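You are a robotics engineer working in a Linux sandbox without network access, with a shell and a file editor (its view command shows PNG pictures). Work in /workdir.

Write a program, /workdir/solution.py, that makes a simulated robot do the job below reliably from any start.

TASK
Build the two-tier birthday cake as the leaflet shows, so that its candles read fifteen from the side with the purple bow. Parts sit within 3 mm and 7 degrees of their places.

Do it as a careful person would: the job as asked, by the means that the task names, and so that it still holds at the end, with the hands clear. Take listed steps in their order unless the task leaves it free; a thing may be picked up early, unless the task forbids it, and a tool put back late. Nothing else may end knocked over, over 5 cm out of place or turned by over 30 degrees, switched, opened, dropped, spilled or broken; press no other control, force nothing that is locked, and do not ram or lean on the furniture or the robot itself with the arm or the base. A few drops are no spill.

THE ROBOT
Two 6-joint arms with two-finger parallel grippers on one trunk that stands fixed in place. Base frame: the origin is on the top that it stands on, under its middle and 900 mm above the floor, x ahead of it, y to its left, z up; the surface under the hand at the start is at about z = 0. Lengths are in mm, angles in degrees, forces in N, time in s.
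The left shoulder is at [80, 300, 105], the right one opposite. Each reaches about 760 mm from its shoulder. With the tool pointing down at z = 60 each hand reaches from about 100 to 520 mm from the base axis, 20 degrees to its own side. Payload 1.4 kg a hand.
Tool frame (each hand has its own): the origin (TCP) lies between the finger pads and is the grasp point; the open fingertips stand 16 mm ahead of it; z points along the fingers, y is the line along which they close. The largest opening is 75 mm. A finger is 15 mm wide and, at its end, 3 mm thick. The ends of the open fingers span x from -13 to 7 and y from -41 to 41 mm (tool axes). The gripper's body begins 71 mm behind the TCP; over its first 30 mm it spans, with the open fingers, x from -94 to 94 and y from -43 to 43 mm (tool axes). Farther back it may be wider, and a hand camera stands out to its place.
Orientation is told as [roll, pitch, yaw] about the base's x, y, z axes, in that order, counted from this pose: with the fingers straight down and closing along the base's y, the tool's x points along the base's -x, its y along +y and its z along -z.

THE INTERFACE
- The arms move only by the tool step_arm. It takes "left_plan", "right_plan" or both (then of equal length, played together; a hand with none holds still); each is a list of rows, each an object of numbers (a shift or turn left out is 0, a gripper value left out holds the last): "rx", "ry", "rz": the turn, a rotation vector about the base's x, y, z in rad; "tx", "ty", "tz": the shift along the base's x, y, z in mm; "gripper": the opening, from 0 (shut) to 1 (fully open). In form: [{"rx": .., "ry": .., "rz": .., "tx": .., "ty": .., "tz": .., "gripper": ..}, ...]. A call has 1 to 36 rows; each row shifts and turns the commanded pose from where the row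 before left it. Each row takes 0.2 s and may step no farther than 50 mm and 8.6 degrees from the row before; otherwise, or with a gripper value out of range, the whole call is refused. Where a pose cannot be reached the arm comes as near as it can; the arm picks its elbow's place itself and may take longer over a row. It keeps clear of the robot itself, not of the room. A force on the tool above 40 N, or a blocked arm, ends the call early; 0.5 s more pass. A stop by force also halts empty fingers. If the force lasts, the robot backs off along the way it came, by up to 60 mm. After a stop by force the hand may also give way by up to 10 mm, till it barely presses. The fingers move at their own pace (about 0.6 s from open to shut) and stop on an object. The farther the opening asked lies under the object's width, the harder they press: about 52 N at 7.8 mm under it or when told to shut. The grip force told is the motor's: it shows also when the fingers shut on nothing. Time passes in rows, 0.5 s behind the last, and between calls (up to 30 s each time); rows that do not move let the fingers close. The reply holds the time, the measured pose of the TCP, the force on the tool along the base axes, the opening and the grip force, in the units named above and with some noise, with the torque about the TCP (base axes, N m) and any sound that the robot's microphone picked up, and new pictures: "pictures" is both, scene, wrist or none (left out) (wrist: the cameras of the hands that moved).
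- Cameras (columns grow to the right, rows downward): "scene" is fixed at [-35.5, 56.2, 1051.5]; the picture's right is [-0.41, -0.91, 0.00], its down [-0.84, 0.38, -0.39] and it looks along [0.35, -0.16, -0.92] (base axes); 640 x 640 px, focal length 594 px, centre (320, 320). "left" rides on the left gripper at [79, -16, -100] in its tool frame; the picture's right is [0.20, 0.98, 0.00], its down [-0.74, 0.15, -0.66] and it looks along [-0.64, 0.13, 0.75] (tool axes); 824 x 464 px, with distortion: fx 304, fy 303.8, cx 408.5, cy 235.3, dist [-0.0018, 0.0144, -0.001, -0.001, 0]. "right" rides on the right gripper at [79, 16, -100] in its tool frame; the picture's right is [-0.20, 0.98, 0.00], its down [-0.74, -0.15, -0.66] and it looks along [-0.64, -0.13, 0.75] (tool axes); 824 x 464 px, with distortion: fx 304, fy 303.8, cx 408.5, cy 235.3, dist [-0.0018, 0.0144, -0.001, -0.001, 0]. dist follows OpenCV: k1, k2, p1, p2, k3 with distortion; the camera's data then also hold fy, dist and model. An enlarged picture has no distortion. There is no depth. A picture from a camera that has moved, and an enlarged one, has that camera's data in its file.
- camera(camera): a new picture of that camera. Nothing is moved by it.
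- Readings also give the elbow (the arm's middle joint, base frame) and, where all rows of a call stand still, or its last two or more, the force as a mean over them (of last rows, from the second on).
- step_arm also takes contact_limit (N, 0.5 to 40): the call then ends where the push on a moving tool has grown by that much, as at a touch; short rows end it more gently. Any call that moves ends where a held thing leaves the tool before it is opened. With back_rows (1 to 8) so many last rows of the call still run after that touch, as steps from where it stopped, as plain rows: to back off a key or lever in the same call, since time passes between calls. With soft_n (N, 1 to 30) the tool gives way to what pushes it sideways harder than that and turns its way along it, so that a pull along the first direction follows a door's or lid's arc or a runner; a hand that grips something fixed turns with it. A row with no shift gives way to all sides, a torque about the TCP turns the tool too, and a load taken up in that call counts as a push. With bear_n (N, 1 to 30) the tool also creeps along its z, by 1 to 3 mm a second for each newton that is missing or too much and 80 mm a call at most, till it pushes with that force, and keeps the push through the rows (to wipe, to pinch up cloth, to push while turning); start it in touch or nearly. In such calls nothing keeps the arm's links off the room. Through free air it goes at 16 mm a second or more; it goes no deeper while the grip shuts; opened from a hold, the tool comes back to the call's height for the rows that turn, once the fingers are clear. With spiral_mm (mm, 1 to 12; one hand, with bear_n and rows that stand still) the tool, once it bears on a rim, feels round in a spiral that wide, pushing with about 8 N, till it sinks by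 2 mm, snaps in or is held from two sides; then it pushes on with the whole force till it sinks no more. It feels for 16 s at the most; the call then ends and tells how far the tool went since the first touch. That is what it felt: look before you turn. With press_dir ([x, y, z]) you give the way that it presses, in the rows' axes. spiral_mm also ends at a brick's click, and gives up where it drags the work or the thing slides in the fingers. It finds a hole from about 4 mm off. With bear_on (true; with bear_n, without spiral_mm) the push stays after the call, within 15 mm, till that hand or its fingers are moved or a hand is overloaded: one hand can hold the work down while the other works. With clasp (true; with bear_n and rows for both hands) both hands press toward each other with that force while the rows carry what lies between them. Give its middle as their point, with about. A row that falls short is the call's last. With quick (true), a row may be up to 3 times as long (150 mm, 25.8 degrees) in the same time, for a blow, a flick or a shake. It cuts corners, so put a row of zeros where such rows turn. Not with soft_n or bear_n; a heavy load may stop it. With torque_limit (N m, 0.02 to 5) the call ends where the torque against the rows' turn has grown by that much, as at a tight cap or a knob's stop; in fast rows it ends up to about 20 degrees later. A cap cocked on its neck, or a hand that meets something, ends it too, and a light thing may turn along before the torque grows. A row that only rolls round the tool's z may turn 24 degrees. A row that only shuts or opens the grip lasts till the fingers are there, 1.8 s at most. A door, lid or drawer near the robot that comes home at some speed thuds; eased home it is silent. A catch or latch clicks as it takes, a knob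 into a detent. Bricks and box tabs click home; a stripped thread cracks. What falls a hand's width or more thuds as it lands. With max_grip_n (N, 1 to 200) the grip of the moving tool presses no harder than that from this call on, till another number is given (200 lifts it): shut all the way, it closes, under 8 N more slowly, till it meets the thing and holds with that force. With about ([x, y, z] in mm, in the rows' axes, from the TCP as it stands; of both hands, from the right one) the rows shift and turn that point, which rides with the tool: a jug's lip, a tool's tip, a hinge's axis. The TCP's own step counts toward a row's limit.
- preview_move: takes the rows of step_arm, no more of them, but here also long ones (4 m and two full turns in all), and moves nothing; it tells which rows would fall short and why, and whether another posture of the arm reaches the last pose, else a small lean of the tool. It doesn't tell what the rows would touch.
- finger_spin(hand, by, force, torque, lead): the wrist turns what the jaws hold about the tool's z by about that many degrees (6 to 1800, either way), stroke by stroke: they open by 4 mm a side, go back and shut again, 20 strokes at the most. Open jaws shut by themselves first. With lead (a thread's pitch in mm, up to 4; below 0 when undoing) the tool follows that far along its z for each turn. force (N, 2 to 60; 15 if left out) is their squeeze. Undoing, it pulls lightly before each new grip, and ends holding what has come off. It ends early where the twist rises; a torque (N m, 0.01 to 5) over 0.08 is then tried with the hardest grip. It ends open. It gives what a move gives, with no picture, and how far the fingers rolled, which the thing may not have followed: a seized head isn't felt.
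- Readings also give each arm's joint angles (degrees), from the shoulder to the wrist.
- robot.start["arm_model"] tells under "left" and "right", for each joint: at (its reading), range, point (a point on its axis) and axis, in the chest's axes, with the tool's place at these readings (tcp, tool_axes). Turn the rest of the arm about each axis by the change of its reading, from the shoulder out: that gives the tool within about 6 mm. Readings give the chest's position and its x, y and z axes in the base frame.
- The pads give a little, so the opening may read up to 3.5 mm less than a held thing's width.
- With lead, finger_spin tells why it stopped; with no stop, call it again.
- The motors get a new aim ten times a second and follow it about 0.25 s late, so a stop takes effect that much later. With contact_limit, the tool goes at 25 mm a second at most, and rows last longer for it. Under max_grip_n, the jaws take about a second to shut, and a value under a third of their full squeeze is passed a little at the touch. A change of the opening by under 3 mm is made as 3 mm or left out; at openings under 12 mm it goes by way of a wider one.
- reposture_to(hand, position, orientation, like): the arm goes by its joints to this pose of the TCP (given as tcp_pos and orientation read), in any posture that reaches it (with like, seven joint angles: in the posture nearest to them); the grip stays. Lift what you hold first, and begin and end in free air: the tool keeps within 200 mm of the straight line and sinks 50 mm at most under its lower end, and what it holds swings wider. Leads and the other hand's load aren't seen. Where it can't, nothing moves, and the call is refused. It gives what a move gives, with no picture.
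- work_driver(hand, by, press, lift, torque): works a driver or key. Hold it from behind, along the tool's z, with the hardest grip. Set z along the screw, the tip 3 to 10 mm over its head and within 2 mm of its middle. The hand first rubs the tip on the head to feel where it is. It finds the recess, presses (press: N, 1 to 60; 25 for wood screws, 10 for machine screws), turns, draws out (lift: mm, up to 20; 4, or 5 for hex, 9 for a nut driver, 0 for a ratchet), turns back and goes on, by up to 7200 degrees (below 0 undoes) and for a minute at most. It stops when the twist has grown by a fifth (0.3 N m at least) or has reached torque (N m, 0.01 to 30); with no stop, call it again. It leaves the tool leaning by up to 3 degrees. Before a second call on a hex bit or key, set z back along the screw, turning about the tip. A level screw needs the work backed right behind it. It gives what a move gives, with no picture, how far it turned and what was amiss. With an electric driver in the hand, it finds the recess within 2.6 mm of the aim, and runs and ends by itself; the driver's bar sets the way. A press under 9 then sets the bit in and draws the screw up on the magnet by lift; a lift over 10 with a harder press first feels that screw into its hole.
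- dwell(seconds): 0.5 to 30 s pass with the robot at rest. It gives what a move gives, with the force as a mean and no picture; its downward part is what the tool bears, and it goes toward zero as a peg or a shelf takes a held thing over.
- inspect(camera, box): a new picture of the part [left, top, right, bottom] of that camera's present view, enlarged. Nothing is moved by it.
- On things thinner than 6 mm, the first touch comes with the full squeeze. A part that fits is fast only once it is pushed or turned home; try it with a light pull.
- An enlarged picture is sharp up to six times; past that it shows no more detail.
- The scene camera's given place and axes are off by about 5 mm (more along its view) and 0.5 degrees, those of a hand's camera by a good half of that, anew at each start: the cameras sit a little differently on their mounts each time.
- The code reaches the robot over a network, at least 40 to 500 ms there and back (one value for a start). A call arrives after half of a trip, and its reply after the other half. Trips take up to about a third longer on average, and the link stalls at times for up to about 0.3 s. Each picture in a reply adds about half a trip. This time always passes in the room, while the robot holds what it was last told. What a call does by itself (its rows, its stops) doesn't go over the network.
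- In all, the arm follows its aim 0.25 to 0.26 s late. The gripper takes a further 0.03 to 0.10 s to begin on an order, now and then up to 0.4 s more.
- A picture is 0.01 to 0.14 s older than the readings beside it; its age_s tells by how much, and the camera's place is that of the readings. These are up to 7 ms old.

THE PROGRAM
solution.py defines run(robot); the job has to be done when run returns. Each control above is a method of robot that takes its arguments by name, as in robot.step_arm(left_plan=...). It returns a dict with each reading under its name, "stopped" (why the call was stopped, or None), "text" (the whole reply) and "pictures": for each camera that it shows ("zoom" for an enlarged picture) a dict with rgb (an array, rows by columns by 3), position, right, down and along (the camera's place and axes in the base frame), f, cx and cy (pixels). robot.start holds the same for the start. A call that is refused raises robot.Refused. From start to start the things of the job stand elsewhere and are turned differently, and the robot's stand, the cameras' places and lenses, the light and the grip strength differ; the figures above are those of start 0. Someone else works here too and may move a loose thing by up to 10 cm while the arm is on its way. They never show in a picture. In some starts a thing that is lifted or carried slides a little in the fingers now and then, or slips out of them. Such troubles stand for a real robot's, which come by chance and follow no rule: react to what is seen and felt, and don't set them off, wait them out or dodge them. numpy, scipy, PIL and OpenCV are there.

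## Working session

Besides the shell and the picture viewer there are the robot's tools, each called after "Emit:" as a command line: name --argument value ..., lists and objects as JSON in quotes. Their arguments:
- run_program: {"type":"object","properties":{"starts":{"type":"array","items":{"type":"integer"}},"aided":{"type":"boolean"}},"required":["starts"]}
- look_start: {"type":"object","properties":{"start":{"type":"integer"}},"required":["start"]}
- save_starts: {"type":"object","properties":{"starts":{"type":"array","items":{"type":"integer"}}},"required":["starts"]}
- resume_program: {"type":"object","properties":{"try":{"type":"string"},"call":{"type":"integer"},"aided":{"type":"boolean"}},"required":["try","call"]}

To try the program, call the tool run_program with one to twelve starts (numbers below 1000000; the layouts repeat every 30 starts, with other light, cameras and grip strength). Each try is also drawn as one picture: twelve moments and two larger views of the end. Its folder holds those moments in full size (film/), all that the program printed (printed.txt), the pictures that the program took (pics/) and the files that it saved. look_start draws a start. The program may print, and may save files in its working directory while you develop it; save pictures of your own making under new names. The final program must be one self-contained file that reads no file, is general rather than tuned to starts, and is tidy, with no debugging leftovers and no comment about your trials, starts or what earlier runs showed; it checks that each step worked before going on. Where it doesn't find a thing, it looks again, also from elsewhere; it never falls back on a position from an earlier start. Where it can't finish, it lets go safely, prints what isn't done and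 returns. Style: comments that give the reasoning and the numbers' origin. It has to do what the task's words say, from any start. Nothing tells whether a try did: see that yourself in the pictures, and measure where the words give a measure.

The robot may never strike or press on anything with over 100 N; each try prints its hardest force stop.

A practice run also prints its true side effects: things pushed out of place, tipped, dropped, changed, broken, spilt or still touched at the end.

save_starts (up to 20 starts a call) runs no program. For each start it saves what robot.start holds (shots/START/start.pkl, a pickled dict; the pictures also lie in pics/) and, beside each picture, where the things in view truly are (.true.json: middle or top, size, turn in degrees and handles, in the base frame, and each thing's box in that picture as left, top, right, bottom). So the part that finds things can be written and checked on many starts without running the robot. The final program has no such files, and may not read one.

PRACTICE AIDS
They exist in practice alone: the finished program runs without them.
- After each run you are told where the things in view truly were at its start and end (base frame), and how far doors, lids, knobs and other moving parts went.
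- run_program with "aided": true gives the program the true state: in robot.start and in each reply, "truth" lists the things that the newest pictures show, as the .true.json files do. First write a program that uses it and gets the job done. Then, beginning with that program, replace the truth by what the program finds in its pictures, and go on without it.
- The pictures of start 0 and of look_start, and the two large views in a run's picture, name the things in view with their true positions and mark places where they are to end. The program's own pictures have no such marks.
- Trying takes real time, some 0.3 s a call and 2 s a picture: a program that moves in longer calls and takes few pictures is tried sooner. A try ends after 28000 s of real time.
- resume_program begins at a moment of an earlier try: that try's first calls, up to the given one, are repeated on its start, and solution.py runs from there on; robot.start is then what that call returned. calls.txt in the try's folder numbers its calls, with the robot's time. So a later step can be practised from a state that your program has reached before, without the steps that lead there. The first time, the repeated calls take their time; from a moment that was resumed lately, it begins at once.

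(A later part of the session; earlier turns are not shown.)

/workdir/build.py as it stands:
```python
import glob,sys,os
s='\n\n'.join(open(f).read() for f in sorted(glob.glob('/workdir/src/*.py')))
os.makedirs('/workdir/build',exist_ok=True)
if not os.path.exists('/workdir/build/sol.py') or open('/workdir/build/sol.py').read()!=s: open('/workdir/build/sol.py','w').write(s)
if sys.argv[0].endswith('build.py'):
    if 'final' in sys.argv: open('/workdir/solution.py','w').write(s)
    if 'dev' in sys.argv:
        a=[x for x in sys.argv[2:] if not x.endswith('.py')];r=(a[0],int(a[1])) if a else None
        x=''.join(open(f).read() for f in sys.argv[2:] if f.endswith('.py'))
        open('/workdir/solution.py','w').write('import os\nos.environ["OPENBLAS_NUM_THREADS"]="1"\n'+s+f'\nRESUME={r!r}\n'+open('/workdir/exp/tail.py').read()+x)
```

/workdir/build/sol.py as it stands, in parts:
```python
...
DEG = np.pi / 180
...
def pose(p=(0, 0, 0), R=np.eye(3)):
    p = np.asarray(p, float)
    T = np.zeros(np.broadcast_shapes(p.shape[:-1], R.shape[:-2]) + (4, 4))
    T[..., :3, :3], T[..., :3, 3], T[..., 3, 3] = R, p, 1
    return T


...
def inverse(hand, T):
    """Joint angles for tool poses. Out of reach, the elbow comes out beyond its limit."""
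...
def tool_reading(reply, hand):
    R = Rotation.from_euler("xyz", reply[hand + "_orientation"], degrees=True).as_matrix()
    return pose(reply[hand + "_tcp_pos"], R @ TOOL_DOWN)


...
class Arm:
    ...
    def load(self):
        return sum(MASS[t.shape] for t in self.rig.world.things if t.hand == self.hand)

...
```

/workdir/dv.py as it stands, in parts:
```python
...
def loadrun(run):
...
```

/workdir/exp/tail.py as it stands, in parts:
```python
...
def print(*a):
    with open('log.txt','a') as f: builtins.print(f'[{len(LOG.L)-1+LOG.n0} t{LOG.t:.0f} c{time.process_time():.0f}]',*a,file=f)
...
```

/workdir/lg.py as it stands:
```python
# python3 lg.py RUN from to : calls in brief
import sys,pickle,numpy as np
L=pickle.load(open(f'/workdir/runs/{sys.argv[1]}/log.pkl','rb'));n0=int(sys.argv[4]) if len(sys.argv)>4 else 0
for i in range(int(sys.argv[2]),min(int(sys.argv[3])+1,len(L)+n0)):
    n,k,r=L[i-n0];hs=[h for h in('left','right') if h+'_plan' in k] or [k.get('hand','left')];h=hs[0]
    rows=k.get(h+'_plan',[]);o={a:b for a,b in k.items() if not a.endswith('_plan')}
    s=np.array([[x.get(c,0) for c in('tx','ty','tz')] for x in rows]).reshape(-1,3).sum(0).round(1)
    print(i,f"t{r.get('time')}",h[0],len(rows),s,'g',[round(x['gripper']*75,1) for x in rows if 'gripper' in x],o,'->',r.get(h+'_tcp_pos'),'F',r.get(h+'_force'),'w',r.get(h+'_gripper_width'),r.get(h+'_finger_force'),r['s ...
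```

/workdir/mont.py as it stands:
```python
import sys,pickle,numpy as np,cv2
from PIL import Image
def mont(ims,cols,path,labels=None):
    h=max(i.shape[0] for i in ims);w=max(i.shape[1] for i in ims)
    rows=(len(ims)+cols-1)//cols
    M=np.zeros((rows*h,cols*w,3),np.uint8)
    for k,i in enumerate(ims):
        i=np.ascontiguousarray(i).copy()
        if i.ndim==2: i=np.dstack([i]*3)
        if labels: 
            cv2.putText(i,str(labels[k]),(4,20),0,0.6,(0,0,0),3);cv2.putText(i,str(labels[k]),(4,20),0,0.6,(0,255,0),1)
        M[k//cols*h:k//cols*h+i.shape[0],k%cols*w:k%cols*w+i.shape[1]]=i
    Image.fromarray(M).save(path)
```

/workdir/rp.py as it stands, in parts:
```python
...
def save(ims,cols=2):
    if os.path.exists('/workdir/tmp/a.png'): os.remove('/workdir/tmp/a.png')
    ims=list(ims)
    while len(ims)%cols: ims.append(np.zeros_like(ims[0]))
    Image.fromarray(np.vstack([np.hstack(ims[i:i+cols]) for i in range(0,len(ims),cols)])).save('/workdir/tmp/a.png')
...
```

```bash
cd /workdir; ls runs/017_start87/pics | awk -F_ '$1>=400 && $1<=432' | grep png | tr '\n' ' '; ls runs/017_start87/pics | wc -l; python3 lg.py 017_start87 403 430 | cut -c1-200; cat dv.py | head -60
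```

```text
405_left.png 410_right.png 411_left.png 413_right.png 414_left.png 421_right.png 422_left.png 426_right.png 428_left.png 431_right.png 692
403 t702.6 r 2 [-2.6 -0.9 -8.3] g [] {} -> [251.3, -173.2, 228.0] F [3.0, -0.4, -1.2] w 9.7 7.2  right joints allow a turn about the tool's z of: [130.0, -130.0]
404 t703.4 l 1 [0 0 0] g [] {'pictures': 'wrist'} -> [371.6, -76.0, 228.5] F [-5.0, 0.1, -1.0] w 10.3 0.0  left joints allow a turn about the tool's z of: [230.0, 0.0]
405 t704.3 r 1 [0 0 0] g [] {'pictures': 'wrist'} -> [252.4, -172.8, 228.3] F [2.6, 0.1, -0.8] w 9.7 6.1  right joints allow a turn about the tool's z of: [130.0, -130.0]
406 t705.5 r 2 [ 3.  -1.4  0.4] g [] {} -> [252.8, -173.2, 228.2] F [1.5, 0.9, -2.2] w 9.7 7.2  right joints allow a turn about the tool's z of: [130.0, -120.0]
407 t706.5 r 2 [2.7 0.9 1.4] g [] {} -> [254.9, -172.4, 229.0] F [1.7, 1.5, -2.9] w 9.7 7.2  right joints allow a turn about the tool's z of: [130.0, -120.0]
408 t707.5 r 2 [ 0.4 -0.4  0.3] g [] {} -> [254.9, -172.5, 228.9] F [1.2, 1.7, -1.2] w 9.7 7.0  right joints allow a turn about the tool's z of: [130.0, -120.0]
409 t708.5 r 2 [ 0.6 -0.9 -0. ] g [] {} -> [256.1, -173.9, 228.7] F [1.4, 1.8, -2.9] w 9.7 6.2  right joints allow a turn about the tool's z of: [130.0, -120.0]
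410 t709.5 r 2 [-0.6  1.5 -0.2] g [] {} -> [255.4, -173.4, 228.8] F [1.7, 1.7, -2.9] w 9.7 6.5  right joints allow a turn about the tool's z of: [130.0, -120.0]
411 t710.5 r 2 [ 0.1 -0.6  0.1] g [] {} -> [255.8, -173.9, 228.8] F [0.8, 1.0, -2.4] w 9.7 6.6  right joints allow a turn about the tool's z of: [130.0, -120.0]
412 t711.5 r 2 [-0.5  0.8  0. ] g [] {} -> [255.9, -174.3, 228.8] F [0.9, 0.6, -1.2] w 9.7 6.9  right joints allow a turn about the tool's z of: [130.0, -120.0]
413 t712.5 r 2 [-1.   1.4  0.1] g [] {} -> [254.9, -173.2, 229.2] F [2.4, -0.6, -1.5] w 9.7 6.2  right joints allow a turn about the tool's z of: [130.0, -120.0]
414 t713.5 r 2 [ -1.    0.5 -15.1] g [] {} -> [257.3, -171.3, 224.8] F [-0.7, -0.9, -1.4] w 9.7 6.8  right joints allow a turn about the tool's z of: [130.0, -120.0]
415 t714.5 r 2 [-6.8 -4.  14.1] g [] {} -> [251.9, -174.9, 227.8] F [-0.4, -1.4, -7.2] w 9.7 6.8  right joints allow a turn about the tool's z of: [130.0, -120.0]
416 t715.7 r 3 [ 8.5 -2.3 -0.6] g [] {} -> [254.8, -175.5, 230.5] F [1.1, 1.8, -0.1] w 9.7 6.9  right joints allow a turn about the tool's z of: [130.0, -120.0]
417 t716.5 l 1 [0 0 0] g [] {'pictures': 'wrist'} -> [372.6, -75.8, 229.4] F [-3.5, 1.1, -0.5] w 10.3 0.0  left joints allow a turn about the tool's z of: [230.0, 0.0]
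418 t717.4 r 1 [0 0 0] g [] {'pictures': 'wrist'} -> [254.9, -175.5, 230.4] F [1.4, 2.1, -1.0] w 9.7 6.5  right joints allow a turn about the tool's z of: [130.0, -120.0]
419 t718.6 r 2 [-5.7  8.5 -1.5] g [] {} -> [253.0, -172.7, 227.6] F [2.4, 0.7, -0.7] w 9.7 6.3  right joints allow a turn about the tool's z of: [130.0, -120.0]
420 t719.6 r 2 [ 6.  -4.7  1.9] g [] {} -> [255.0, -173.9, 227.9] F [1.1, 2.4, -2.0] w 9.7 6.3  right joints allow a turn about the tool's z of: [130.0, -120.0]
421 t720.6 r 2 [-0.1  1.4  0.6] g [] {} -> [255.5, -173.6, 228.1] F [-0.1, 0.5, -2.8] w 9.7 6.4  right joints allow a turn about the tool's z of: [130.0, -120.0]
422 t721.6 r 2 [0.1 0.3 0.2] g [] {} -> [255.0, -172.9, 228.2] F [1.0, 0.1, -3.1] w 9.7 6.3  right joints allow a turn about the tool's z of: [130.0, -120.0]
423 t722.6 r 2 [ 1.1 -1.8  0.2] g [] {} -> [255.4, -173.7, 228.0] F [0.6, 1.5, -2.7] w 9.7 7.1  right joints allow a turn about the tool's z of: [130.0, -120.0]
424 t723.6 r 2 [-0.7  1.3 -0.1] g [] {} -> [255.1, -173.0, 228.1] F [0.7, 0.7, -2.3] w 9.7 6.4  right joints allow a turn about the tool's z of: [130.0, -120.0]
425 t724.6 r 2 [ 0.9 -1.5  0.1] g [] {} -> [255.6, -174.1, 228.0] F [0.5, 0.6, -2.8] w 9.7 6.6  right joints allow a turn about the tool's z of: [130.0, -120.0]
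426 t725.6 r 2 [-1.   1.6 -0. ] g [] {} -> [255.4, -173.9, 228.0] F [2.7, 0.8, -2.6] w 9.7 6.3  right joints allow a turn about the tool's z of: [130.0, -120.0]
427 t726.6 r 2 [ -2.   -0.2 -14.5] g [] {} -> [257.8, -172.1, 224.3] F [-1.2, -0.5, -1.1] w 9.7 6.8  right joints allow a turn about the tool's z of: [130.0, -120.0]
428 t727.6 r 2 [-6.8 -4.  13. ] g [] {} -> [251.6, -175.5, 227.6] F [-1.6, -1.1, -6.7] w 9.7 6.6  right joints allow a turn about the tool's z of: [130.0, -120.0]
429 t728.8 r 3 [9.  2.9 0.6] g [] {} -> [257.1, -175.4, 229.0] F [1.5, 3.1, -0.9] w 9.5 5.9  right joints allow a turn about the tool's z of: [130.0, -120.0]
430 t729.6 l 1 [0 0 0] g [] {'pictures': 'wrist'} -> [373.2, -75.5, 229.8] F [-2.7, 1.4, -0.2] w 10.3 0.0  left joints allow a turn about the tool's z of: [230.0, 0.0]
# development helpers
import os,sys,glob,json,pickle,time,subprocess
os.environ.setdefault('OMP_NUM_THREADS','1');os.environ.setdefault('OPENBLAS_NUM_THREADS','1')
exec(open('/workdir/build.py').read(),{})
sys.path.insert(0,'/workdir/build');sys.path.insert(0,'/workdir')
import sol
from sol import *
from PIL import Image
from mont import mont
np.set_printoptions(linewidth=220,suppress=True,precision=2)
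def loadrun(run):
    d=f'/workdir/runs/{run}';L=pickle.load(open(d+'/log.pkl','rb'));fs={}
    for f in sorted(glob.glob(d+'/pics/*.png'),key=lambda f:int(os.path.basename(f).split('_')[0])):
        fs.setdefault(os.path.basename(f)[:-4].split('_',1)[1],[]).append(f)
    for n,k,r in L:
        for c,p in r['pictures'].items():
            f=fs[c].pop(0)
            if 'rgb' not in p: p['rgb']=np.array(Image.open(f).convert('RGB'))
    return L
SURV=[0,1,32,5,6,9,10,11,12,18,20,24]
def tool_reading(r,h): return pose(r[h+'_tcp_pos'],Rotation.from_euler('xyz',r[h+'_orientation'],degrees=True).as_matrix()@TOOL_DOWN)
def views_of(L):
    V=[];st={};T={}
    for n,k,r in L:
        for t in r.get('truth',[]): T[(t['name'],tuple(t['centre']))]=t
        if 'left_tcp_pos' in r:
            for h in HANDS:
                q=inverse(h,tool_reading(r,h));tr=np.zeros(6)
                if h in st: tr=np.clip(st[h].travel+(q-st[h].q)/(.5*DEG),-1,1)
                st[h]=ArmState(q,tr,r[h+'_gripper_width'])
        for c,p in r['pictures'].items():
            if c in HANDS: V.append(View(c,p,dict(st)))
    return V,list(T.values())
def draw(view,lines,im=None,s=1):
    im=cv2.resize(view.rgb,None,fx=s,fy=s,interpolation=cv2.INTER_CUBIC) if im is None else im
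    if lines is not None:
        for p,n,e,t in zip(lines.pixels,lines.normals,lines.edges,lines.trust):
            a=(p+.5)*s-.5;cv2.circle(im,(int(a[0]*16),int(a[1]*16)),int(16*max(.6,s/3)),(0,255,0) if t>.6 else (255,0,0),-1,cv2.LINE_AA,4)
    return im
def crop(view,lines,size=300,pad=12):
    lo=lines.pixels.min(0);hi=lines.pixels.max(0);c=(lo+hi)/2;w=(hi-lo).max()/2+pad;s=size/(2*w)
    M=np.array([[s,0,size/2-s*c[0]],[0,s,size/2-s*c[1]]]);im=cv2.warpAffine(view.rgb,M,(size,size),flags=cv2.INTER_CUBIC)
    for p,t in zip(lines.pixels,lines.trust):
        a=M@np.r_[p,1];cv2.circle(im,(int(a[0]*16),int(a[1]*16)),20,(0,255,0) if t>.6 else (255,0,255),-1,cv2.LINE_AA,4)
    return im
def truthT(t,dz=0): return pose((t['centre'][0],t['centre'][1],dz),rot(2,(t['yaw']-90)*DEG))
def named(TR,n): return [t for t in TR if t['name']==n]
def rectv(w,v,T,xr,yr,s=2,g=10,gain=1.3,axes=(0,1)):
    xs=np.arange(xr[0],xr[1],1/s);ys=np.arange(yr[1],yr[0],-1/s)
    X=T[:3,3]+xs[None,:,None]*T[:3,axes[0]]+ys[:,None,None]*T[:3,axes[1]]
    u=v.pixels(apply(inv(w.camera(v)),X));im=cv2.remap(v.rgb,u.astype(np.float32),None,cv2.INTER_CUBIC)
    im=(255*(im/255.)**(1/gain)).astype(np.uint8);o=im.copy()
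    for x in range(int(np.ceil(xr[0]/g))*g,int(xr[1]),g): a=int(round((x-xr[0])*s));cv2.line(o,(a,0),(a,9999),(0,255,255),1)
    for y in range(int(np.ceil(yr[0]/g))*g,int(yr[1]),g): a=int(round((yr[1]-y)*s));cv2.line(o,(0,a),(9999,a),(0,255,255),1)
    im=cv2.addWeighted(im,.7,o,.3,0);gg=g*(1 if g*s>34 else 2)
    for x in range(int(np.ceil(xr[0]/gg))*gg,int(xr[1]),gg): cv2.putText(im,str(x),(int((x-xr[0])*s)+1,11),0,.38,(255,255,0),1)
    for y in range(int(np.ceil(yr[0]/gg))*gg,int(yr[1]),gg): cv2.putText(im,str(y),(1,int((yr[1]-y)*s)-1),0,.38,(255,255,0),1)
    return im

def surveyed(s):
```

```bash
cd /workdir; cat > jl.py <<'E'
# python3 jl.py RUN hand from to : aims against readings
import sys;from dv import *
L=pickle.load(open(f'/workdir/runs/{sys.argv[1]}/log.pkl','rb'));h=sys.argv[2];a,b=int(sys.argv[3]),int(sys.argv[4])
aim=tool_reading(L[0][2],h)
for i,(n,k,r) in enumerate(L[:b+1]):
    if n=='step_arm' and h+'_plan' in k:
        for x in k[h+'_plan']:
            aim=pose(aim[:3,3]+[x.get(c,0) for c in('tx','ty','tz')],Rotation.from_rotvec([x.get(c,0) for c in('rx','ry','rz')]).as_matrix()@aim[:3,:3])
        if r['stopped'] or 'out of reach' in r['text']: aim=tool_reading(r,h)
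        if i>=a:
            q=inverse(h,tool_reading(r,h));print(i,'q',(q/DEG).round(2),'aim-q',((inverse(h,aim)-q)/DEG).round(2),r[h+'_tcp_pos'],r[h+'_force'],r[h+'_torque'])
E
python3 jl.py 017_start87 right 403 416; python3 - <<'E'
from rp import *
L=loadrun('017_start87')
ims=[]
for i in (404,417,430,443):
    v=L[i][2]['pictures']['left']['rgb'];ims.append(v)
save(ims,2)
E
```

```text
403 q [ 31.4  -20.57  98.96  73.48   3.31   1.32] aim-q [ 0.04 -1.01 -0.76 -2.82 -0.5  -0.29] [251.3, -173.2, 228.0] [3.0, -0.4, -1.2] [-0.07, 0.12, 0.04]
405 q [ 31.41 -20.59  98.99  73.16   3.21   1.31] aim-q [ 0.03 -0.98 -0.8  -2.51 -0.4  -0.28] [252.4, -172.8, 228.3] [2.6, 0.1, -0.8] [-0.04, 0.1, 0.06]
406 q [ 31.27 -20.58  99.01  73.13   3.23   1.35] aim-q [-0.52 -0.94 -0.81 -2.89 -0.03  1.01] [252.8, -173.2, 228.2] [1.5, 0.9, -2.2] [0.0, 0.1, -0.05]
407 q [ 31.24 -20.61  99.03  72.56   3.2    1.63] aim-q [-0.69 -0.76 -1.03 -2.83  0.15  0.93] [254.9, -172.4, 229.0] [1.7, 1.5, -2.9] [-0.03, 0.11, -0.02]
408 q [ 31.15 -20.63  99.06  72.55   3.3    1.62] aim-q [-0.85 -0.74 -1.12 -2.83  0.07  0.27] [254.9, -172.5, 228.9] [1.2, 1.7, -1.2] [-0.06, 0.1, 0.03]
409 q [ 30.71 -20.51  99.01  72.58   3.26   1.56] aim-q [-0.79 -0.86 -1.05 -2.89  0.22  0.14] [256.1, -173.9, 228.7] [1.4, 1.8, -2.9] [0.0, 0.09, -0.01]
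410 q [ 30.88 -20.65  99.1   72.53   3.33   1.68] aim-q [-0.39 -0.6  -1.2  -2.82  0.12  0.94] [255.4, -173.4, 228.8] [1.7, 1.7, -2.9] [-0.03, 0.13, -0.01]
411 q [ 30.78 -20.64  99.09  72.53   3.28   1.77] aim-q [ 0.04 -0.75 -1.1  -2.89 -0.69  0.18] [255.8, -173.9, 228.8] [0.8, 1.0, -2.4] [0.0, 0.14, -0.04]
412 q [ 30.77 -20.64  99.08  72.57   3.33   2.39] aim-q [-0.01 -0.73 -1.1  -2.92 -0.09  0.45] [255.9, -174.3, 228.8] [0.9, 0.6, -1.2] [-0.04, 0.06, -0.03]
413 q [ 31.03 -20.78  99.11  72.54   3.21   1.46] aim-q [-0.27 -0.6  -1.14 -2.87  0.23 -0.09] [254.9, -173.2, 229.2] [2.4, -0.6, -1.5] [-0.04, 0.09, 0.05]
414 q [ 31.22 -19.47  99.02  72.52   3.09   1.49] aim-q [-0.19  1.14 -1.   -1.    0.3  -0.14] [257.3, -171.3, 224.8] [-0.7, -0.9, -1.4] [-0.06, 0.0, 0.03]
415 q [ 31.09 -19.19  97.67  75.     3.21   1.62] aim-q [ 0.05  0.16 -2.58 -0.37  0.08 -0.21] [251.9, -174.9, 227.8] [-0.4, -1.4, -7.2] [0.09, -0.01, 0.03]
416 q [ 30.56 -20.27  98.24  73.6    3.23   1.53] aim-q [-0.49 -1.31  0.02 -3.54 -0.37  0.59] [254.8, -175.5, 230.5] [1.1, 1.8, -0.1] [0.02, 0.06, 0.0]
```

View /workdir/tmp/a.png

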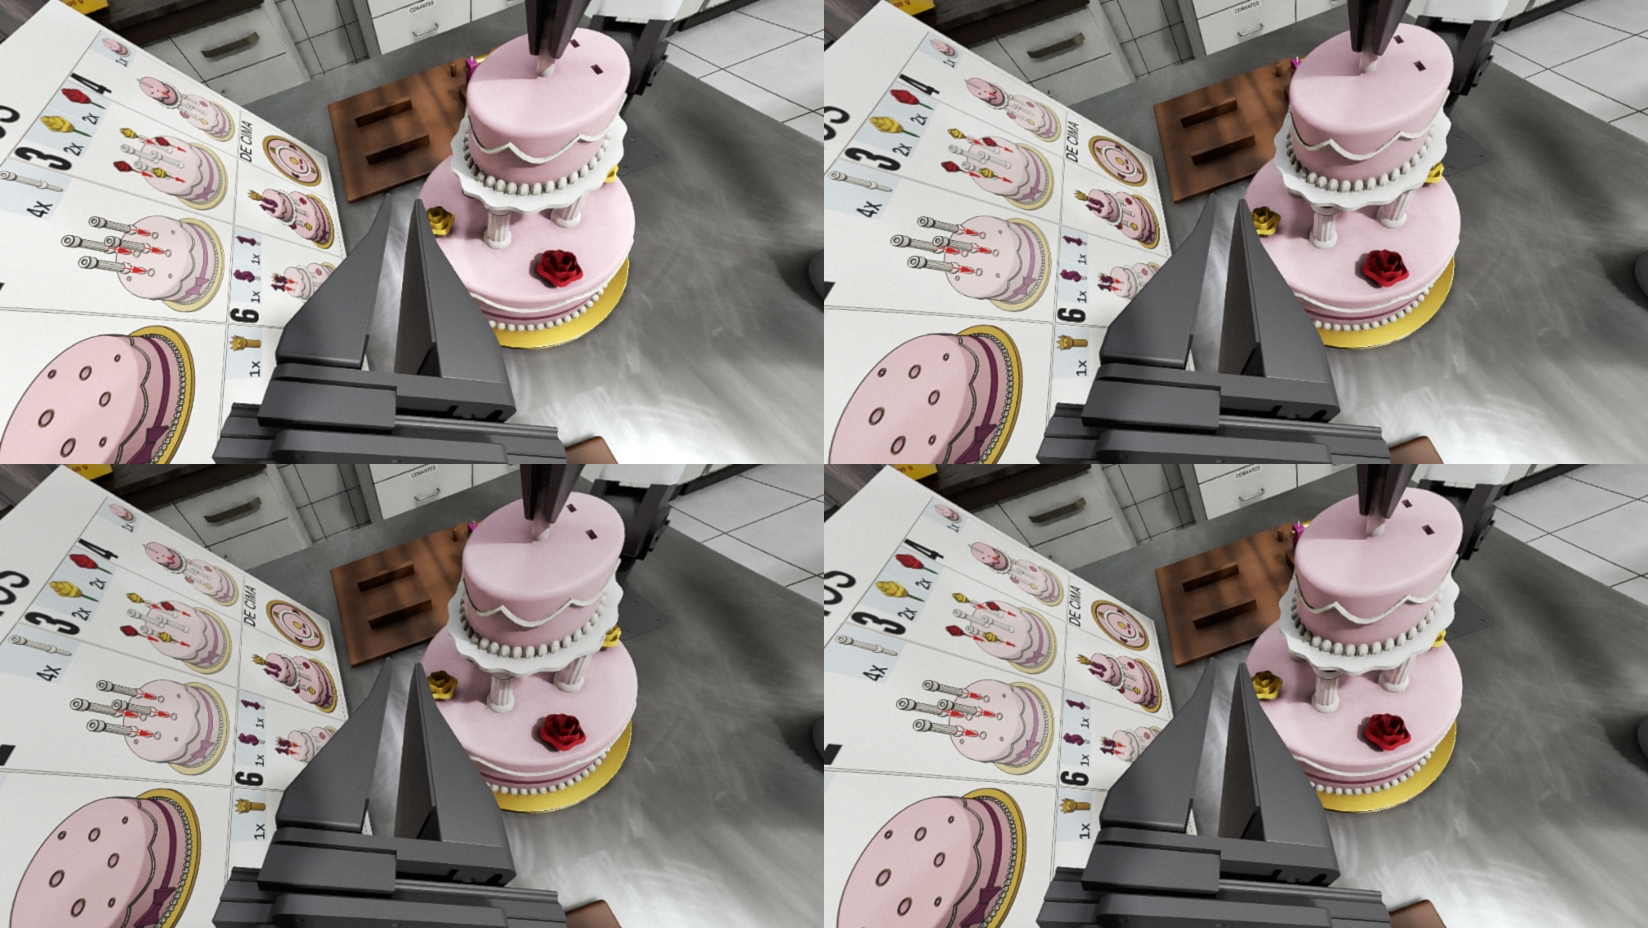

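```bash
cd /workdir; ls runs | grep 011; for r in runs/011_*; do echo == $r; grep -n -i "small\|SMALL" $r/log.txt | tail -22 | cut -c1-190; done | head -80
```

```text
011_start0
011_start11
011_start32
011_start6
== runs/011_start0
== runs/011_start11
== runs/011_start32
== runs/011_start6
118:[291 t681 c54]   see l small cake  0.23 n172/267 s1.0 [-0.9  0.2 -1.5 -3.6 -2.4  1.4] err [-1.6  0.4  0.7] tilt 1/0
120:[292 t683 c54]   see r small cake  0.29 n51/235 s1.0 [ 1.4 -0.3  0.6  1.   0.5 -5.1] err [-1.6  0.4  0.7] tilt 1/0
123:[297 t689 c54]   see l small cake  0.25 n174/267 s1.0 [ 1.   1.2 -2.1 -0.7 -1.7  0.2] err [-1.5 -0.6  0.7] tilt 1/0
125:[298 t690 c54]   see r small cake  0.29 n55/244 s0.7 [ 1.7 -0.7  0.5  0.3  0.8 -0.4] err [-1.5 -0.6  0.7] tilt 1/0
128:[308 t704 c54]   see l small cake  0.27 n167/273 s1.1 [-0.8  1.6 -2.3 -0.5 -1.8  1.6] err [-1.5 -0.6  0.7] tilt 1/0
130:[309 t705 c54]   see r small cake  0.27 n46/230 s1.0 [ 1.9 -1.4  1.   2.3 -1.3 -0.9] err [-1.5 -0.6  0.7] tilt 1/0
134:[318 t718 c54]   see l small cake  0.29 n144/274 s1.6 [-1.1  1.4 -3.7  2.  -2.   0.9] err [-1.5 -0.6  0.7] tilt 1/0
136:[319 t720 c55]   see r small cake  0.13 n66/221 s1.6 [-1.9  0.6 -2.8  5.4  1.1  3.3] err [-1.5 -0.6  0.7] tilt 1/0
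149:[349 t807 c58]   see r small cake  0.31 n165/231 s1.2 [-0.6 -2.9 -0.4  3.7  0.3  1.4] err [-1.4 -0.6  0.7] tilt 1/0
151:[350 t808 c58]   see l small cake  0.87 n30/119 s2.1 [-3.8  1.4 -3.   2.1  5.9 -2.1] err [ 1.8 -2.6 -2.1] tilt 6/0
153:[355 t815 c58]   see r small cake  0.21 n160/243 s1.3 [-0.4 -0.5 -0.4 -0.  -0.1  3. ] err [ 2.4 -2.2 -2.2] tilt 6/0
155:[356 t816 c58]   see l small cake  0.33 n41/52 s2.0 [-0.7  1.1 -0.1  0.4 -0.2  0.1] err [ 2.3 -2.3 -2.1] tilt 6/0
158:[364 t827 c58]   see r small cake  0.23 n147/242 s1.5 [-0.3 -0.5  0.5  0.8  0.4  2.7] err [ 2.3 -1.1 -2.3] tilt 6/0
160:[365 t828 c58]   see l small cake  0.25 n45/55 s1.1 [-0.1  0.  -0.6  0.1 -0.2  1.2] err [ 2.3 -1.1 -2.4] tilt 6/0
163:[374 t840 c58]   see r small cake  0.23 n152/243 s1.3 [-0.7 -0.3  0.6  0.9  0.3  1.4] err [ 2.3 -1.  -2.5] tilt 6/0
165:[375 t841 c58]   see l small cake  0.29 n45/54 s1.6 [-0.6  0.5 -0.5  0.3 -0.3  1.9] err [ 2.3 -1.  -2.5] tilt 6/0
168:[381 t849 c59]   see r small cake  0.25 n151/242 s1.4 [-0.5 -0.1  0.3  0.8  0.1  3.2] err [ 2.3 -1.  -2.6] tilt 6/0
170:[382 t850 c59]   see l small cake  0.25 n45/54 s1.3 [-1.   1.   0.2  0.4 -0.2 -0.4] err [ 2.3 -1.  -2.6] tilt 6/0
173:[388 t858 c59]   see r small cake  0.25 n160/243 s1.2 [ 1.  -1.  -0.5 -0.5 -0.  -2.3] err [ 2.3 -0.9 -2.7] tilt 6/0
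175:[389 t860 c59]   see l small cake  0.29 n42/52 s1.4 [-0.4  0.4 -0.5  0.2 -0.1  1.8] err [ 2.3 -0.9 -2.7] tilt 6/0
178:[397 t870 c59]   see r small cake  0.24 n152/240 s1.4 [-0.4  0.7 -0.2 -0.2 -0.3 -3. ] err [ 1.3  0.1 -2.8] tilt 6/0
180:[398 t871 c59]   see l small cake  0.27 n45/54 s1.1 [-0.1  0.3 -0.5  0.1 -0.3  0.2] err [ 2.3  0.1 -2.8] tilt 6/0
```

```bash
cd /workdir; for s in 85 87 88 89 90 94 95; do echo "== $s"; grep -A400 "plan_pick small" runs/017_start$s/log.txt | grep "plan_pick\|shut\|poke\|SETBACK\|let go" | head -${N:-24} | sed 's/array//; s/ c[0-9]*\]/]/; s/ (0s)//' | cut -c1-120; done
```

```text
== 85
[955 t2160] plan_pick small cake right cost 3.6 w12 z86 lean 30 at None from [ 336. -413.   23.] tilt 1 (1s)
[971 t2191] shut (9.6, 7.5)
[993 t2232] poke (([ 4.5,  1.3, -2.3]), [-3.6, 0.2, -1.8])
[1006 t2249] poke (([ 8.3, -4.3, -4.7]), [-1.9, -0.3, -2.7])
[1020 t2268] poke (([ 2.4,  1.4, -6.3]), [-0.7, -0.6, -2.8])
[1034 t2287] poke (([ 4.2,  0.1, -0.7]), [-2.9, -1.0, -2.2])
[1047 t2303] poke (([ 3.7, -0.5, -4.8]), [-1.7, 0.3, -5.8])
[1063 t2323] poke (([ 5.6,  3.2, -1.7]), [-1.3, -0.2, -0.8])
[1076 t2339] poke (([ 2. , -1. , -1.8]), [-2.5, 0.0, -3.1])
[1077 t2341] SETBACK the small cake does not find its way in
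[1081 t2350] SETBACK no clear route for the right arm
[1082 t2351] SETBACK no clear route for the right arm
[1083 t2352] SETBACK no clear route for the right arm
[1084 t2354] SETBACK no clear route for the right arm
[1085 t2355] SETBACK no clear route for the right arm
[1086 t2357] SETBACK no clear route for the right arm
[1087 t2358] SETBACK no clear route for the right arm
[1088 t2359] SETBACK no clear route for the right arm
[1094 t2372] let go [ -46.3  259.  -110.2] [2.2, -1.3, -0.9]
== 87
[381 t659] plan_pick small cake right cost 4.1 w12 z86 lean 30 at None from [ 336. -425.   22.] tilt 1 (1s)
[393 t682] shut (9.7, 6.8)
[414 t714] poke (([-4.1, -0.4, -0.8]), [-0.7, -0.9, -1.4])
[427 t727] poke (([-3.8, -1.8, -0.9]), [-1.2, -0.5, -1.1])
[440 t740] poke (([-1.9,  1.1, -2. ]), [-0.4, -1.9, -0.2])
[453 t753] poke (([-3.4, -0.8, -2.1]), [-1.2, -1.4, -0.3])
[466 t766] poke (([-0.8,  0.4, -1.4]), [-1.0, -2.2, 0.6])
[479 t779] poke (([-1.2,  0.6, -1.9]), [-1.1, -0.4, -0.1])
[492 t792] poke (([ 0.9,  1.7, -1.7]), [-2.8, -1.4, 1.4])
[493 t794] SETBACK the small cake does not find its way in
[501 t808] let go [ -88.6  250.6 -111.3] [1.5, -1.9, 1.8]
[505 t812] SETBACK the small cake could not be got to its place with that grip
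[620 t1092] plan_pick small cake right cost 4.6 w12 z86 lean 30 at None from [ 332. -421.   23.] tilt 0 (1s)
[631 t1110] shut (9.7, 5.2)
[651 t1141] poke (([-2.3, -0.9, -0.1]), [-2.2, -1.1, -3.3])
[664 t1154] poke (([ 0.5, -1.8, -2.7]), [-1.1, -1.2, -4.0])
[677 t1167] poke (([ 3.4, -3.2, -3.1]), [-2.0, -1.7, -1.5])
[680 t1170] let go [-5.4  1.1  1.1] [2.2, 0.1, -1.7]
[685 t1176] SETBACK the small cake is not seen in its place
[704 t1223] SETBACK no clear route for the right arm
== 88
[497 t955] plan_pick small cake right cost 3.6 w12 z86 lean 30 at None from [ 339. -408.   22.] tilt 1
[509 t980] shut (9.8, 5.5)
[529 t1012] poke (([ 1.7,  3.1, -1.2]), [-3.2, -2.5, -3.2])
[542 t1029] poke (([ 0.3,  1.6, -1. ]), [-3.0, -2.3, -4.6])
[555 t1045] poke (([-1.5,  0.7, -1.1]), [-2.9, -2.8, -4.2])
[568 t1061] poke (([-1.4, -1.2, -1.5]), [-2.8, -2.3, -2.7])
[581 t1077] poke (([-0.1, -1. , -2.3]), [-1.2, -3.1, -2.0])
[590 t1089] poke (([ 1.5,  2.1, -0.9]), [-1.5, -3.1, -4.9])
[603 t1105] poke (([-1. , -0.3, -1.3]), [-2.6, -2.3, -1.6])
[604 t1106] SETBACK the small cake does not find its way in
[611 t1120] let go [ -47.5  280.7 -112.5] [1.6, 0.0, -1.9]
[615 t1126] SETBACK the small cake could not be got to its place with that grip
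[731 t1417] plan_pick small cake right cost 3.7 w12 z86 lean 30 at None from [ 336. -405.   22.] tilt 1 (1s)
[746 t1445] shut (9.4, 5.0)
[766 t1482] poke (([ 0.5, -1.3, -1.8]), [-0.5, -2.8, -2.4])
[779 t1499] poke (([ 0.5,  3.5, -0.3]), [-1.1, -2.8, -4.2])
[786 t1508] poke (([-0.4,  1.2, -1.3]), [-1.9, -2.6, -2.6])
[795 t1519] poke (([-0.3,  2.4, -1. ]), [-2.3, -1.5, -2.2])
[808 t1535] poke (([-0.2, -1.1, -2.7]), [-1.7, -2.5, -1.3])
[821 t1551] poke (([ 0.7,  2. , -0.3]), [-2.9, -1.7, -4.1])
[834 t1568] poke (([ 1.4,  0.5, -2.3]), [-2.0, -1.7, -3.1])
[835 t1569] SETBACK the small cake does not find its way in
[842 t1584] let go [ -46.7  279.9 -111.8] [0.8, -0.6, -1.0]
[846 t1589] SETBACK the small cake could not be got to its place with that grip
== 89
[356 t692] plan_pick small cake right cost 3.6 w12 z86 lean 30 at None from [ 335. -342.   24.] tilt 2 (1s)
[367 t717] shut (9.5, 5.7)
[390 t762] poke (([-1.9, -1.1, -1.2]), [-1.8, -1.7, -4.6])
[403 t778] poke (([-2.7, -0.6, -0.9]), [-1.5, -1.4, -4.0])
[416 t793] poke (([-3. , -0.1, -0.7]), [-2.0, -1.9, -3.2])
[429 t808] poke (([-3.7, -0.9, -0.6]), [-1.4, -1.3, -2.7])
[442 t823] poke (([-4.3, -0.7, -0.8]), [-2.0, -2.2, -2.9])
[455 t838] poke (([-3.7, -1.2, -1.4]), [-2.1, -2.2, -3.2])
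[468 t853] poke (([-1. , -0.6,  0. ]), [-1.4, -2.1, -4.0])
[469 t854] SETBACK the small cake does not find its way in
[477 t875] let go [ 150.5 -269.6 -109.5] [1.0, -0.2, -0.9]
[481 t880] SETBACK the small cake could not be got to its place with that grip
[596 t1156] plan_pick small cake right cost 3.7 w12 z86 lean 30 at None from [ 334. -341.   23.] tilt 0 (1s)
[608 t1178] shut (8.5, 5.6)
[609 t1180] SETBACK the right arm stopped: stopped in row 1 (right hand): the held thing left the tool; the commanded po
[629 t1219] poke (([ 0.3,  2.9, -1.3]), [-1.4, 0.4, -2.6])
[641 t1234] poke (([-0.1,  0.9, -0.4]), [-2.3, -2.1, -2.8])
[654 t1249] poke (([-0.4,  0.7, -1. ]), [-1.7, -1.1, -0.2])
[667 t1263] poke (([-2.1,  5. , -3. ]), [-0.8, -0.8, -2.7])
[680 t1278] poke (([-1.1, -0.1, -0.4]), [-2.0, -1.8, -1.3])
[688 t1287] poke (([ 0.5,  1.4, -1.7]), [-1.0, -1.2, 0.1])
[701 t1302] poke (([-0.5,  0.2, -0.8]), [-1.8, -1.3, 1.2])
[702 t1303] SETBACK the small cake does not find its way in
[710 t1325] let go [ 147.6 -269.2 -110.3] [0.2, 0.6, 2.9]
== 90
[475 t932] plan_pick small cake right cost 3.6 w12 z86 lean 30 at None from [ 335. -387.   23.] tilt 0 (1s)
[489 t964] shut (9.5, 7.6)
[509 t993] poke (([-1.1, -0.9, -1. ]), [-3.5, -2.1, -2.3])
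[522 t1006] poke (([ 0.8,  1.8, -0.1]), [-1.8, -2.0, -2.9])
[524 t1009] SETBACK the right arm stopped: stopped in row 3 (right hand): the held thing left the tool; the commanded po
[926 t1956] SETBACK no clear route for the left arm
[926 t1956] SETBACK no clear route for the left arm
[926 t1956] SETBACK no clear route for the left arm
[926 t1956] SETBACK no clear route for the left arm
[926 t1956] SETBACK no clear route for the left arm
[926 t1956] SETBACK no clear route for the left arm
[926 t1956] SETBACK no clear route for the left arm
[926 t1956] SETBACK no clear route for the left arm
[926 t1956] SETBACK no clear route for the left arm
[926 t1956] SETBACK no clear route for the left arm
[926 t1956] SETBACK no clear route for the left arm
[926 t1956] SETBACK no clear route for the left arm
[926 t1956] SETBACK no clear route for the left arm
[926 t1956] SETBACK no clear route for the left arm
[926 t1956] SETBACK no clear route for the left arm
[926 t1956] SETBACK no clear route for the left arm
[926 t1956] SETBACK no clear route for the left arm
[926 t1956] SETBACK no clear route for the left arm
[926 t1956] SETBACK no clear route for the left arm
== 94
[538 t1109] plan_pick small cake right cost 3.6 w12 z86 lean 30 at None from [ 312. -436.   22.] tilt 1 (1s)
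[553 t1137] shut (9.7, 7.1)
[576 t1181] poke (([-3.4, -3.7, -1.1]), [-0.4, -0.8, 0.1])
[589 t1195] poke (([ 0. , -1.8, -1.6]), [0.2, -1.4, 0.1])
[602 t1210] poke (([ 0.6, -0.1, -1.1]), [-1.2, -0.3, -1.0])
[615 t1224] poke (([ 0.3, -2.6, -1.7]), [-1.1, -0.8, -0.6])
[628 t1239] poke (([ 1.1, -4.2, -2.6]), [-0.8, -0.5, -1.2])
[636 t1248] poke (([ 1.2,  0.9, -1.3]), [-0.7, -0.2, 0.6])
[649 t1262] poke (([-2.6, -3.1, -0.1]), [-1.2, -1.7, 0.4])
[650 t1264] SETBACK the small cake does not find its way in
[657 t1277] let go [ -56.5  311.3 -111.6] [0.9, -2.7, 5.5]
[661 t1282] SETBACK the small cake could not be got to its place with that grip
[776 t1557] plan_pick small cake right cost 3.9 w12 z86 lean 30 at None from [ 314. -437.   22.] tilt 0 (1s)
[791 t1587] shut (9.7, 6.8)
[793 t1589] SETBACK no clear route for the right arm
[812 t1628] poke (([ 3.3,  0.7, -1.1]), [-1.3, -2.8, -1.1])
[825 t1642] poke (([ 1.5, -1. , -1.2]), [-2.1, -2.2, -0.7])
[838 t1657] poke (([ 0.9, -2.6, -1.5]), [-2.0, -2.6, -1.9])
[851 t1672] poke (([ 1.2,  0.6, -1.8]), [-1.3, -2.6, -2.5])
[864 t1686] poke (([ 1. , -2.3, -1.1]), [-0.9, -2.7, -1.7])
[877 t1701] poke (([ 2.1, -0.9, -1.6]), [-2.0, -1.8, -2.4])
[890 t1716] poke (([ 1.4, -1.2, -1.7]), [-0.7, -1.5, 1.0])
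[891 t1717] SETBACK the small cake does not find its way in
[898 t1731] let go [ -58.1  309.6 -111.1] [-1.7, -0.4, 5.1]
== 95
[548 t887] plan_pick small cake right cost 8.4 w12 z87 lean 10 at [ 327. -463.   22.] from [ 327. -463.   22.] tilt 1 (1
[558 t907] SETBACK the right arm stopped: stopped in row 1 (right hand): the held thing left the tool; the commanded pos
[560 t910] plan_pick small cake right cost 8.7 w12 z87 lean 10 at [ 325. -464.   24.] from [ 325. -464.   24.] tilt 0
[563 t912] SETBACK the small cake is not as it was
```

```bash
cd /workdir; sed -n 110,146p runs/011_start6/log.txt | cut -c1-170 | grep -v "large cake"; python3 lg.py 017_start95 554 559 | cut -c1-260; python3 lg.py 017_start89 603 610 | cut -c1-260;  python3 lg.py 017_start90 520 525 | cut -c1-260; python3 lg.py 017_start94 1261 1267 | cut -c1-260
```

```text
[280 t667 c53]   see l crown right 0.96 n72/81 s2.5 [ 3.4  1.  -1.8  1.2 -0.3 -0.1] err [-1.4 -1.3  0.6] tilt 1/1
[281 t668 c53]   see r small cake  0.39 n35/264 s1.0 [ 1.   0.2  0.1 -3.8 -2.8 -3.7] err [-1.6  0.4  0.8] tilt 1/0
[281 t668 c53]   see r crown right 0.87 n81/81 s2.0 [-0.7  0.1  0.3 -1.   0.2 -0. ] err [-1.8 -1.7  0.4] tilt 1/1
[284 t672 c53]   see l small cake  0.26 n183/271 s0.9 [-0.4  1.3 -1.6 -1.7 -1.1  2.1] err [-1.6  0.4  0.8] tilt 1/0
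[284 t672 c53]   see l crown right 0.94 n70/81 s2.5 [-0.6  0.9 -0.7  0.1  0.2  0.1] err [-1.6 -2.2  0.3] tilt 1/0
[285 t674 c53]   see r small cake  0.38 n36/229 s1.8 [ 2.5 -1.8 -2.   4.1 -6.6 -2.3] err [-1.6  0.4  0.7] tilt 1/0
[285 t674 c54]   see r crown right 0.85 n81/81 s1.0 [-0.4 -0.2  0.2 -0.1 -0.  -0. ] err [-1.5 -2.1  0.7] tilt 1/0
[288 t678 c54] poke -0.3 [3.6 1.4]
[291 t681 c54]   see l small cake  0.23 n172/267 s1.0 [-0.9  0.2 -1.5 -3.6 -2.4  1.4] err [-1.6  0.4  0.7] tilt 1/0
[291 t681 c54]   see l crown right 0.95 n69/80 s0.8 [ 0.3  0.3 -0.4  0.9  0.3  0. ] err [-0.4 -0.8  0.3] tilt 1/1
[292 t683 c54]   see r small cake  0.29 n51/235 s1.0 [ 1.4 -0.3  0.6  1.   0.5 -5.1] err [-1.6  0.4  0.7] tilt 1/0
[292 t683 c54]   see r crown right 0.87 n81/81 s2.5 [-0.2 -0.4  0.3 -1.2  0.2 -0. ] err [-0.6 -1.3  1.1] tilt 1/1
[294 t686 c54] poke -0.2 [4.5 1.8]
[297 t689 c54]   see l small cake  0.25 n174/267 s1.0 [ 1.   1.2 -2.1 -0.7 -1.7  0.2] err [-1.5 -0.6  0.7] tilt 1/0
[297 t689 c54]   see l crown right 0.91 n69/80 s0.4 [ 0.2 -0.2  0.1  0.3  0.4  0. ] err [-1.1 -0.2  1.1] tilt 1/2
[298 t690 c54]   see r small cake  0.29 n55/244 s0.7 [ 1.7 -0.7  0.5  0.3  0.8 -0.4] err [-1.5 -0.6  0.7] tilt 1/0
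[298 t690 c54]   see r crown right 0.87 n81/81 s1.7 [-0.3 -0.4  0.1 -0.8  0.1 -0. ] err [-1.3 -0.8  0.9] tilt 1/2
[304 t699 c54] poke -1.6 [4.2 1.4]
[308 t704 c54]   see l small cake  0.27 n167/273 s1.1 [-0.8  1.6 -2.3 -0.5 -1.8  1.6] err [-1.5 -0.6  0.7] tilt 1/0
[308 t704 c54]   see l crown right 0.94 n67/78 s0.6 [ 0.6 -0.1 -0.   0.2  0.  -0. ] err [-1.  -1.3  0.8] tilt 0/2
[309 t705 c54]   see r small cake  0.27 n46/230 s1.0 [ 1.9 -1.4  1.   2.3 -1.3 -0.9] err [-1.5 -0.6  0.7] tilt 1/0
[309 t705 c54]   see r crown right 0.86 n81/81 s1.6 [-0.6  0.  -0.  -0.4  0.1 -0. ] err [-1.5 -1.5  0.4] tilt 1/2
[314 t712 c54] poke -6.2 [ 0.9 -0.3]
[315 t714 c54] down 0.1 [ 0.2 -0.3]
[318 t718 c54]   see l small cake  0.29 n144/274 s1.6 [-1.1  1.4 -3.7  2.  -2.   0.9] err [-1.5 -0.6  0.7] tilt 1/0
[318 t718 c54]   see l crown  0.93 n55/68 s0.6 [-0.8  0.5 -0.   0.1 -1.4  0. ] err [-1.  -0.2  0.8] tilt 1/0
[319 t720 c55]   see r small cake  0.13 n66/221 s1.6 [-1.9  0.6 -2.8  5.4  1.1  3.3] err [-1.5 -0.6  0.7] tilt 1/0
[319 t720 c55]   see r crown  0.91 n70/82 s3.5 [ 0.8 -0.3  0.8  1.1 -0.3  0. ] err [-0.6 -0.1  1.3] tilt 2/0
[319 t720 c55] placed [0.93 0.91] [-0.3 -1.   0.6] 2.1
[319 t720 c55] candle 5 inf None None
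[319 t720 c55] candle 1 12.8 right 12.0
[319 t720 c55] checkpoint 319
[321 t728 c55]   see r candle 1  0.93 n85/85 s0.5 [ 0.4  0.1  0.1 -0.1 -0.5  2.1] err [-0.7 -0.6 -0.1] tilt 1/0
[324 t732 c55]   see r candle 1  0.93 n82/95 s1.3 [ 0.  -0.  -0.9 -0.5  0.2 -0.5] err [-0.7 -0.8 -0.9] tilt 0/0
[330 t742 c55]   see r candle 1 right 0.91 n54/94 s0.9 [-0.4  0.9  1.1  0.2  0.   0.3] err [-0.3 -0.4 -0.8] tilt 1/1
[334 t761 c56]   see r candle 1 right 0.88 n54/95 s1.9 [-0.3 -0.2  0.3  0.3  0.4 -0.6] err [-0.5  0.3 -0.9] tilt 105/105
[337 t772 c56]   see l candle 1 right 0.93 n74/98 s1.5 [-1.  -0.5  1.2  0.2 -0.2  0.3] err [-1.2 -0.  -0.4] tilt 104/105
554 t900.3 r 3 [  0.9  -1.7 -17.1] g [26.0] {} -> [326.3, -459.0, 108.9] F [-0.5, -0.5, 2.6] w 25.5 0.1  right joints allow a turn about the tool's z of: [170.0, -70.0] head pan, tilt: [-14.6, 57.5]
555 t902.0 r 2 [0. 0. 0.] g [15.5] {} -> [326.2, -458.5, 107.4] F [-1.0, -0.2, 1.7] w 14.3 0.1  right joints allow a turn about the tool's z of: [170.0, -70.0] head pan, tilt: [-14.6, 57.5]
556 t903.2 r 2 [0. 0. 0.] g [8.7] {'max_grip_n': 7} -> [326.2, -458.2, 107.4] F [-0.1, -0.4, 3.9] w 11.2 4.2  right joints allow a turn about the tool's z of: [170.0, -70.0] head pan, tilt: [-14.6, 57.5]
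557 t906.3 l 0 [0. 0. 0.] g [] {'seconds': 2.5} -> [287.6, -168.3, 183.8] F [-2.1, 1.6, 0.1] w 10.4 0.0  head pan, tilt: [-14.6, 57.5]
558 t906.9 r 2 [0. 0. 0.] g [] {'max_grip_n': 9.5} -> [324.7, -457.5, 101.5] F [1.2, -0.4, 0.0] w 9.0 0.0 stopped in row 1 (right hand): the held thing left the tool; the commanded pose is now the measured one right joints allow a turn about the tool's z of: [
559 t908.1 r 2 [0. 0. 0.] g [26.0] {} -> [324.5, -457.6, 101.5] F [-0.4, -0.5, 0.0] w 26.0 0.1  right joints allow a turn about the tool's z of: [170.0, -70.0] head pan, tilt: [-14.6, 57.5]
603 t1167.7 r 2 [3.3 6.1 2.9] g [] {} -> [333.7, -338.1, 113.4] F [0.3, 0.8, -0.8] w 26.2 0.0  right joints allow a turn about the tool's z of: [30.0, -220.0]
604 t1169.4 r 2 [0. 0. 0.] g [15.5] {} -> [334.0, -337.6, 113.1] F [-0.1, 0.5, 0.0] w 17.3 0.1  right joints allow a turn about the tool's z of: [30.0, -220.0]
605 t1171.0 r 2 [0. 0. 0.] g [8.7] {'max_grip_n': 7} -> [334.2, -337.7, 113.2] F [-0.2, 1.5, 0.3] w 11.2 5.9  right joints allow a turn about the tool's z of: [30.0, -220.0]
606 t1174.2 l 0 [0. 0. 0.] g [] {'seconds': 2.5} -> [228.5, 419.7, 363.3] F [-0.2, 0.1, -1.3] w 10.2 0.1  
607 t1175.3 r 2 [0. 0. 0.] g [] {'max_grip_n': 9.5} -> [334.3, -337.7, 113.0] F [-0.3, 0.7, -0.2] w 8.8 7.4  right joints allow a turn about the tool's z of: [30.0, -220.0]
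608 t1178.5 l 0 [0. 0. 0.] g [] {'seconds': 2.5} -> [228.3, 419.7, 363.4] F [0.2, 0.0, -0.4] w 10.2 0.1  
609 t1179.8 r 4 [ 1.7 -8.9 46.3] g [] {} -> [332.8, -337.3, 116.9] F [-0.2, -0.4, -2.4] w 8.5 5.8 stopped in row 1 (right hand): the held thing left the tool; the commanded pose is now the measured one right joints allow a turn about the tool's z of: [30.0, -2
610 t1181.2 r 3 [0. 0. 0.] g [] {} -> [331.1, -336.7, 114.7] F [-0.3, 0.0, -2.4] w 8.5 5.4  right joints allow a turn about the tool's z of: [30.0, -220.0]
520 t1004.1 r 2 [-1.4  0.6 -0.2] g [] {} -> [269.5, -103.6, 232.4] F [0.5, 0.8, -6.4] w 9.2 6.6  right joints allow a turn about the tool's z of: [120.0, -130.0]
521 t1005.2 r 2 [-0.5 -0.1  0.4] g [] {} -> [269.6, -103.8, 232.6] F [1.0, 0.5, -4.7] w 9.2 6.2  right joints allow a turn about the tool's z of: [120.0, -130.0]
522 t1006.2 r 2 [  2.8   2.9 -22.6] g [] {} -> [273.5, -99.5, 229.3] F [-1.8, -2.0, -2.9] w 9.2 7.2  right joints allow a turn about the tool's z of: [120.0, -130.0]
523 t1007.2 r 2 [-4.1 -2.3 12.2] g [] {} -> [271.4, -101.1, 232.1] F [-2.7, -1.4, -8.5] w 9.2 6.6  right joints allow a turn about the tool's z of: [120.0, -130.0]
524 t1008.7 r 3 [ 1.1 -1.5  8.8] g [] {} -> [269.6, -106.0, 239.1] F [2.3, 2.0, -0.8] w 7.5 52.1 stopped in row 3 (right hand): the held thing left the tool; the commanded pose is now the measured one right joints allow a turn about the tool's z of: [120.0, -1
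525 t1010.2 r 2 [ 1.2  2.6 19.4] g [] {} -> [268.5, -106.6, 252.2] F [-1.5, -0.4, -2.5] w 9.2 0.0  right joints allow a turn about the tool's z of: [120.0, -130.0]
1261 t2458.9 r 2 [2.5 2.9 1.1] g [] {} -> [313.5, -442.4, 113.8] F [0.6, 1.5, 0.7] w 25.6 0.0  right joints allow a turn about the tool's z of: [200.0, -50.0] stops so far: 1, the hardest at 46 N
1262 t2460.1 r 2 [ 0.6 -3.8  0.3] g [] {} -> [312.7, -442.3, 112.5] F [0.2, -1.2, 0.3] w 25.6 0.1  right joints allow a turn about the tool's z of: [200.0, -50.0] stops so far: 1, the hardest at 46 N
1263 t2461.6 r 2 [0. 0. 0.] g [15.5] {} -> [312.6, -442.3, 112.2] F [0.0, 0.3, -0.7] w 16.8 0.1  right joints allow a turn about the tool's z of: [200.0, -50.0] stops so far: 1, the hardest at 46 N
1264 t2463.1 r 2 [0. 0. 0.] g [8.7] {'max_grip_n': 7} -> [312.9, -442.5, 112.3] F [0.3, -1.7, 1.0] w 10.9 8.0  right joints allow a turn about the tool's z of: [200.0, -50.0] stops so far: 1, the hardest at 46 N
1265 t2466.3 l 0 [0. 0. 0.] g [] {'seconds': 2.5} -> [187.7, 368.6, 178.5] F [-0.8, 1.6, 2.3] w 10.5 0.1  stops so far: 1, the hardest at 46 N
1266 t2466.8 r 2 [0. 0. 0.] g [] {'max_grip_n': 9.5} -> [313.0, -442.5, 112.3] F [-1.3, -0.9, 1.2] w 7.1 47.8 stopped in row 1 (right hand): the held thing left the tool; the commanded pose is now the measured one right joints allow a turn about the tool's z o
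1267 t2468.1 r 2 [0. 0. 0.] g [26.0] {} -> [312.8, -442.8, 112.3] F [-0.4, 1.0, -0.3] w 25.6 0.1  right joints allow a turn about the tool's z of: [200.0, -50.0] stops so far: 1, the hardest at 46 N
```

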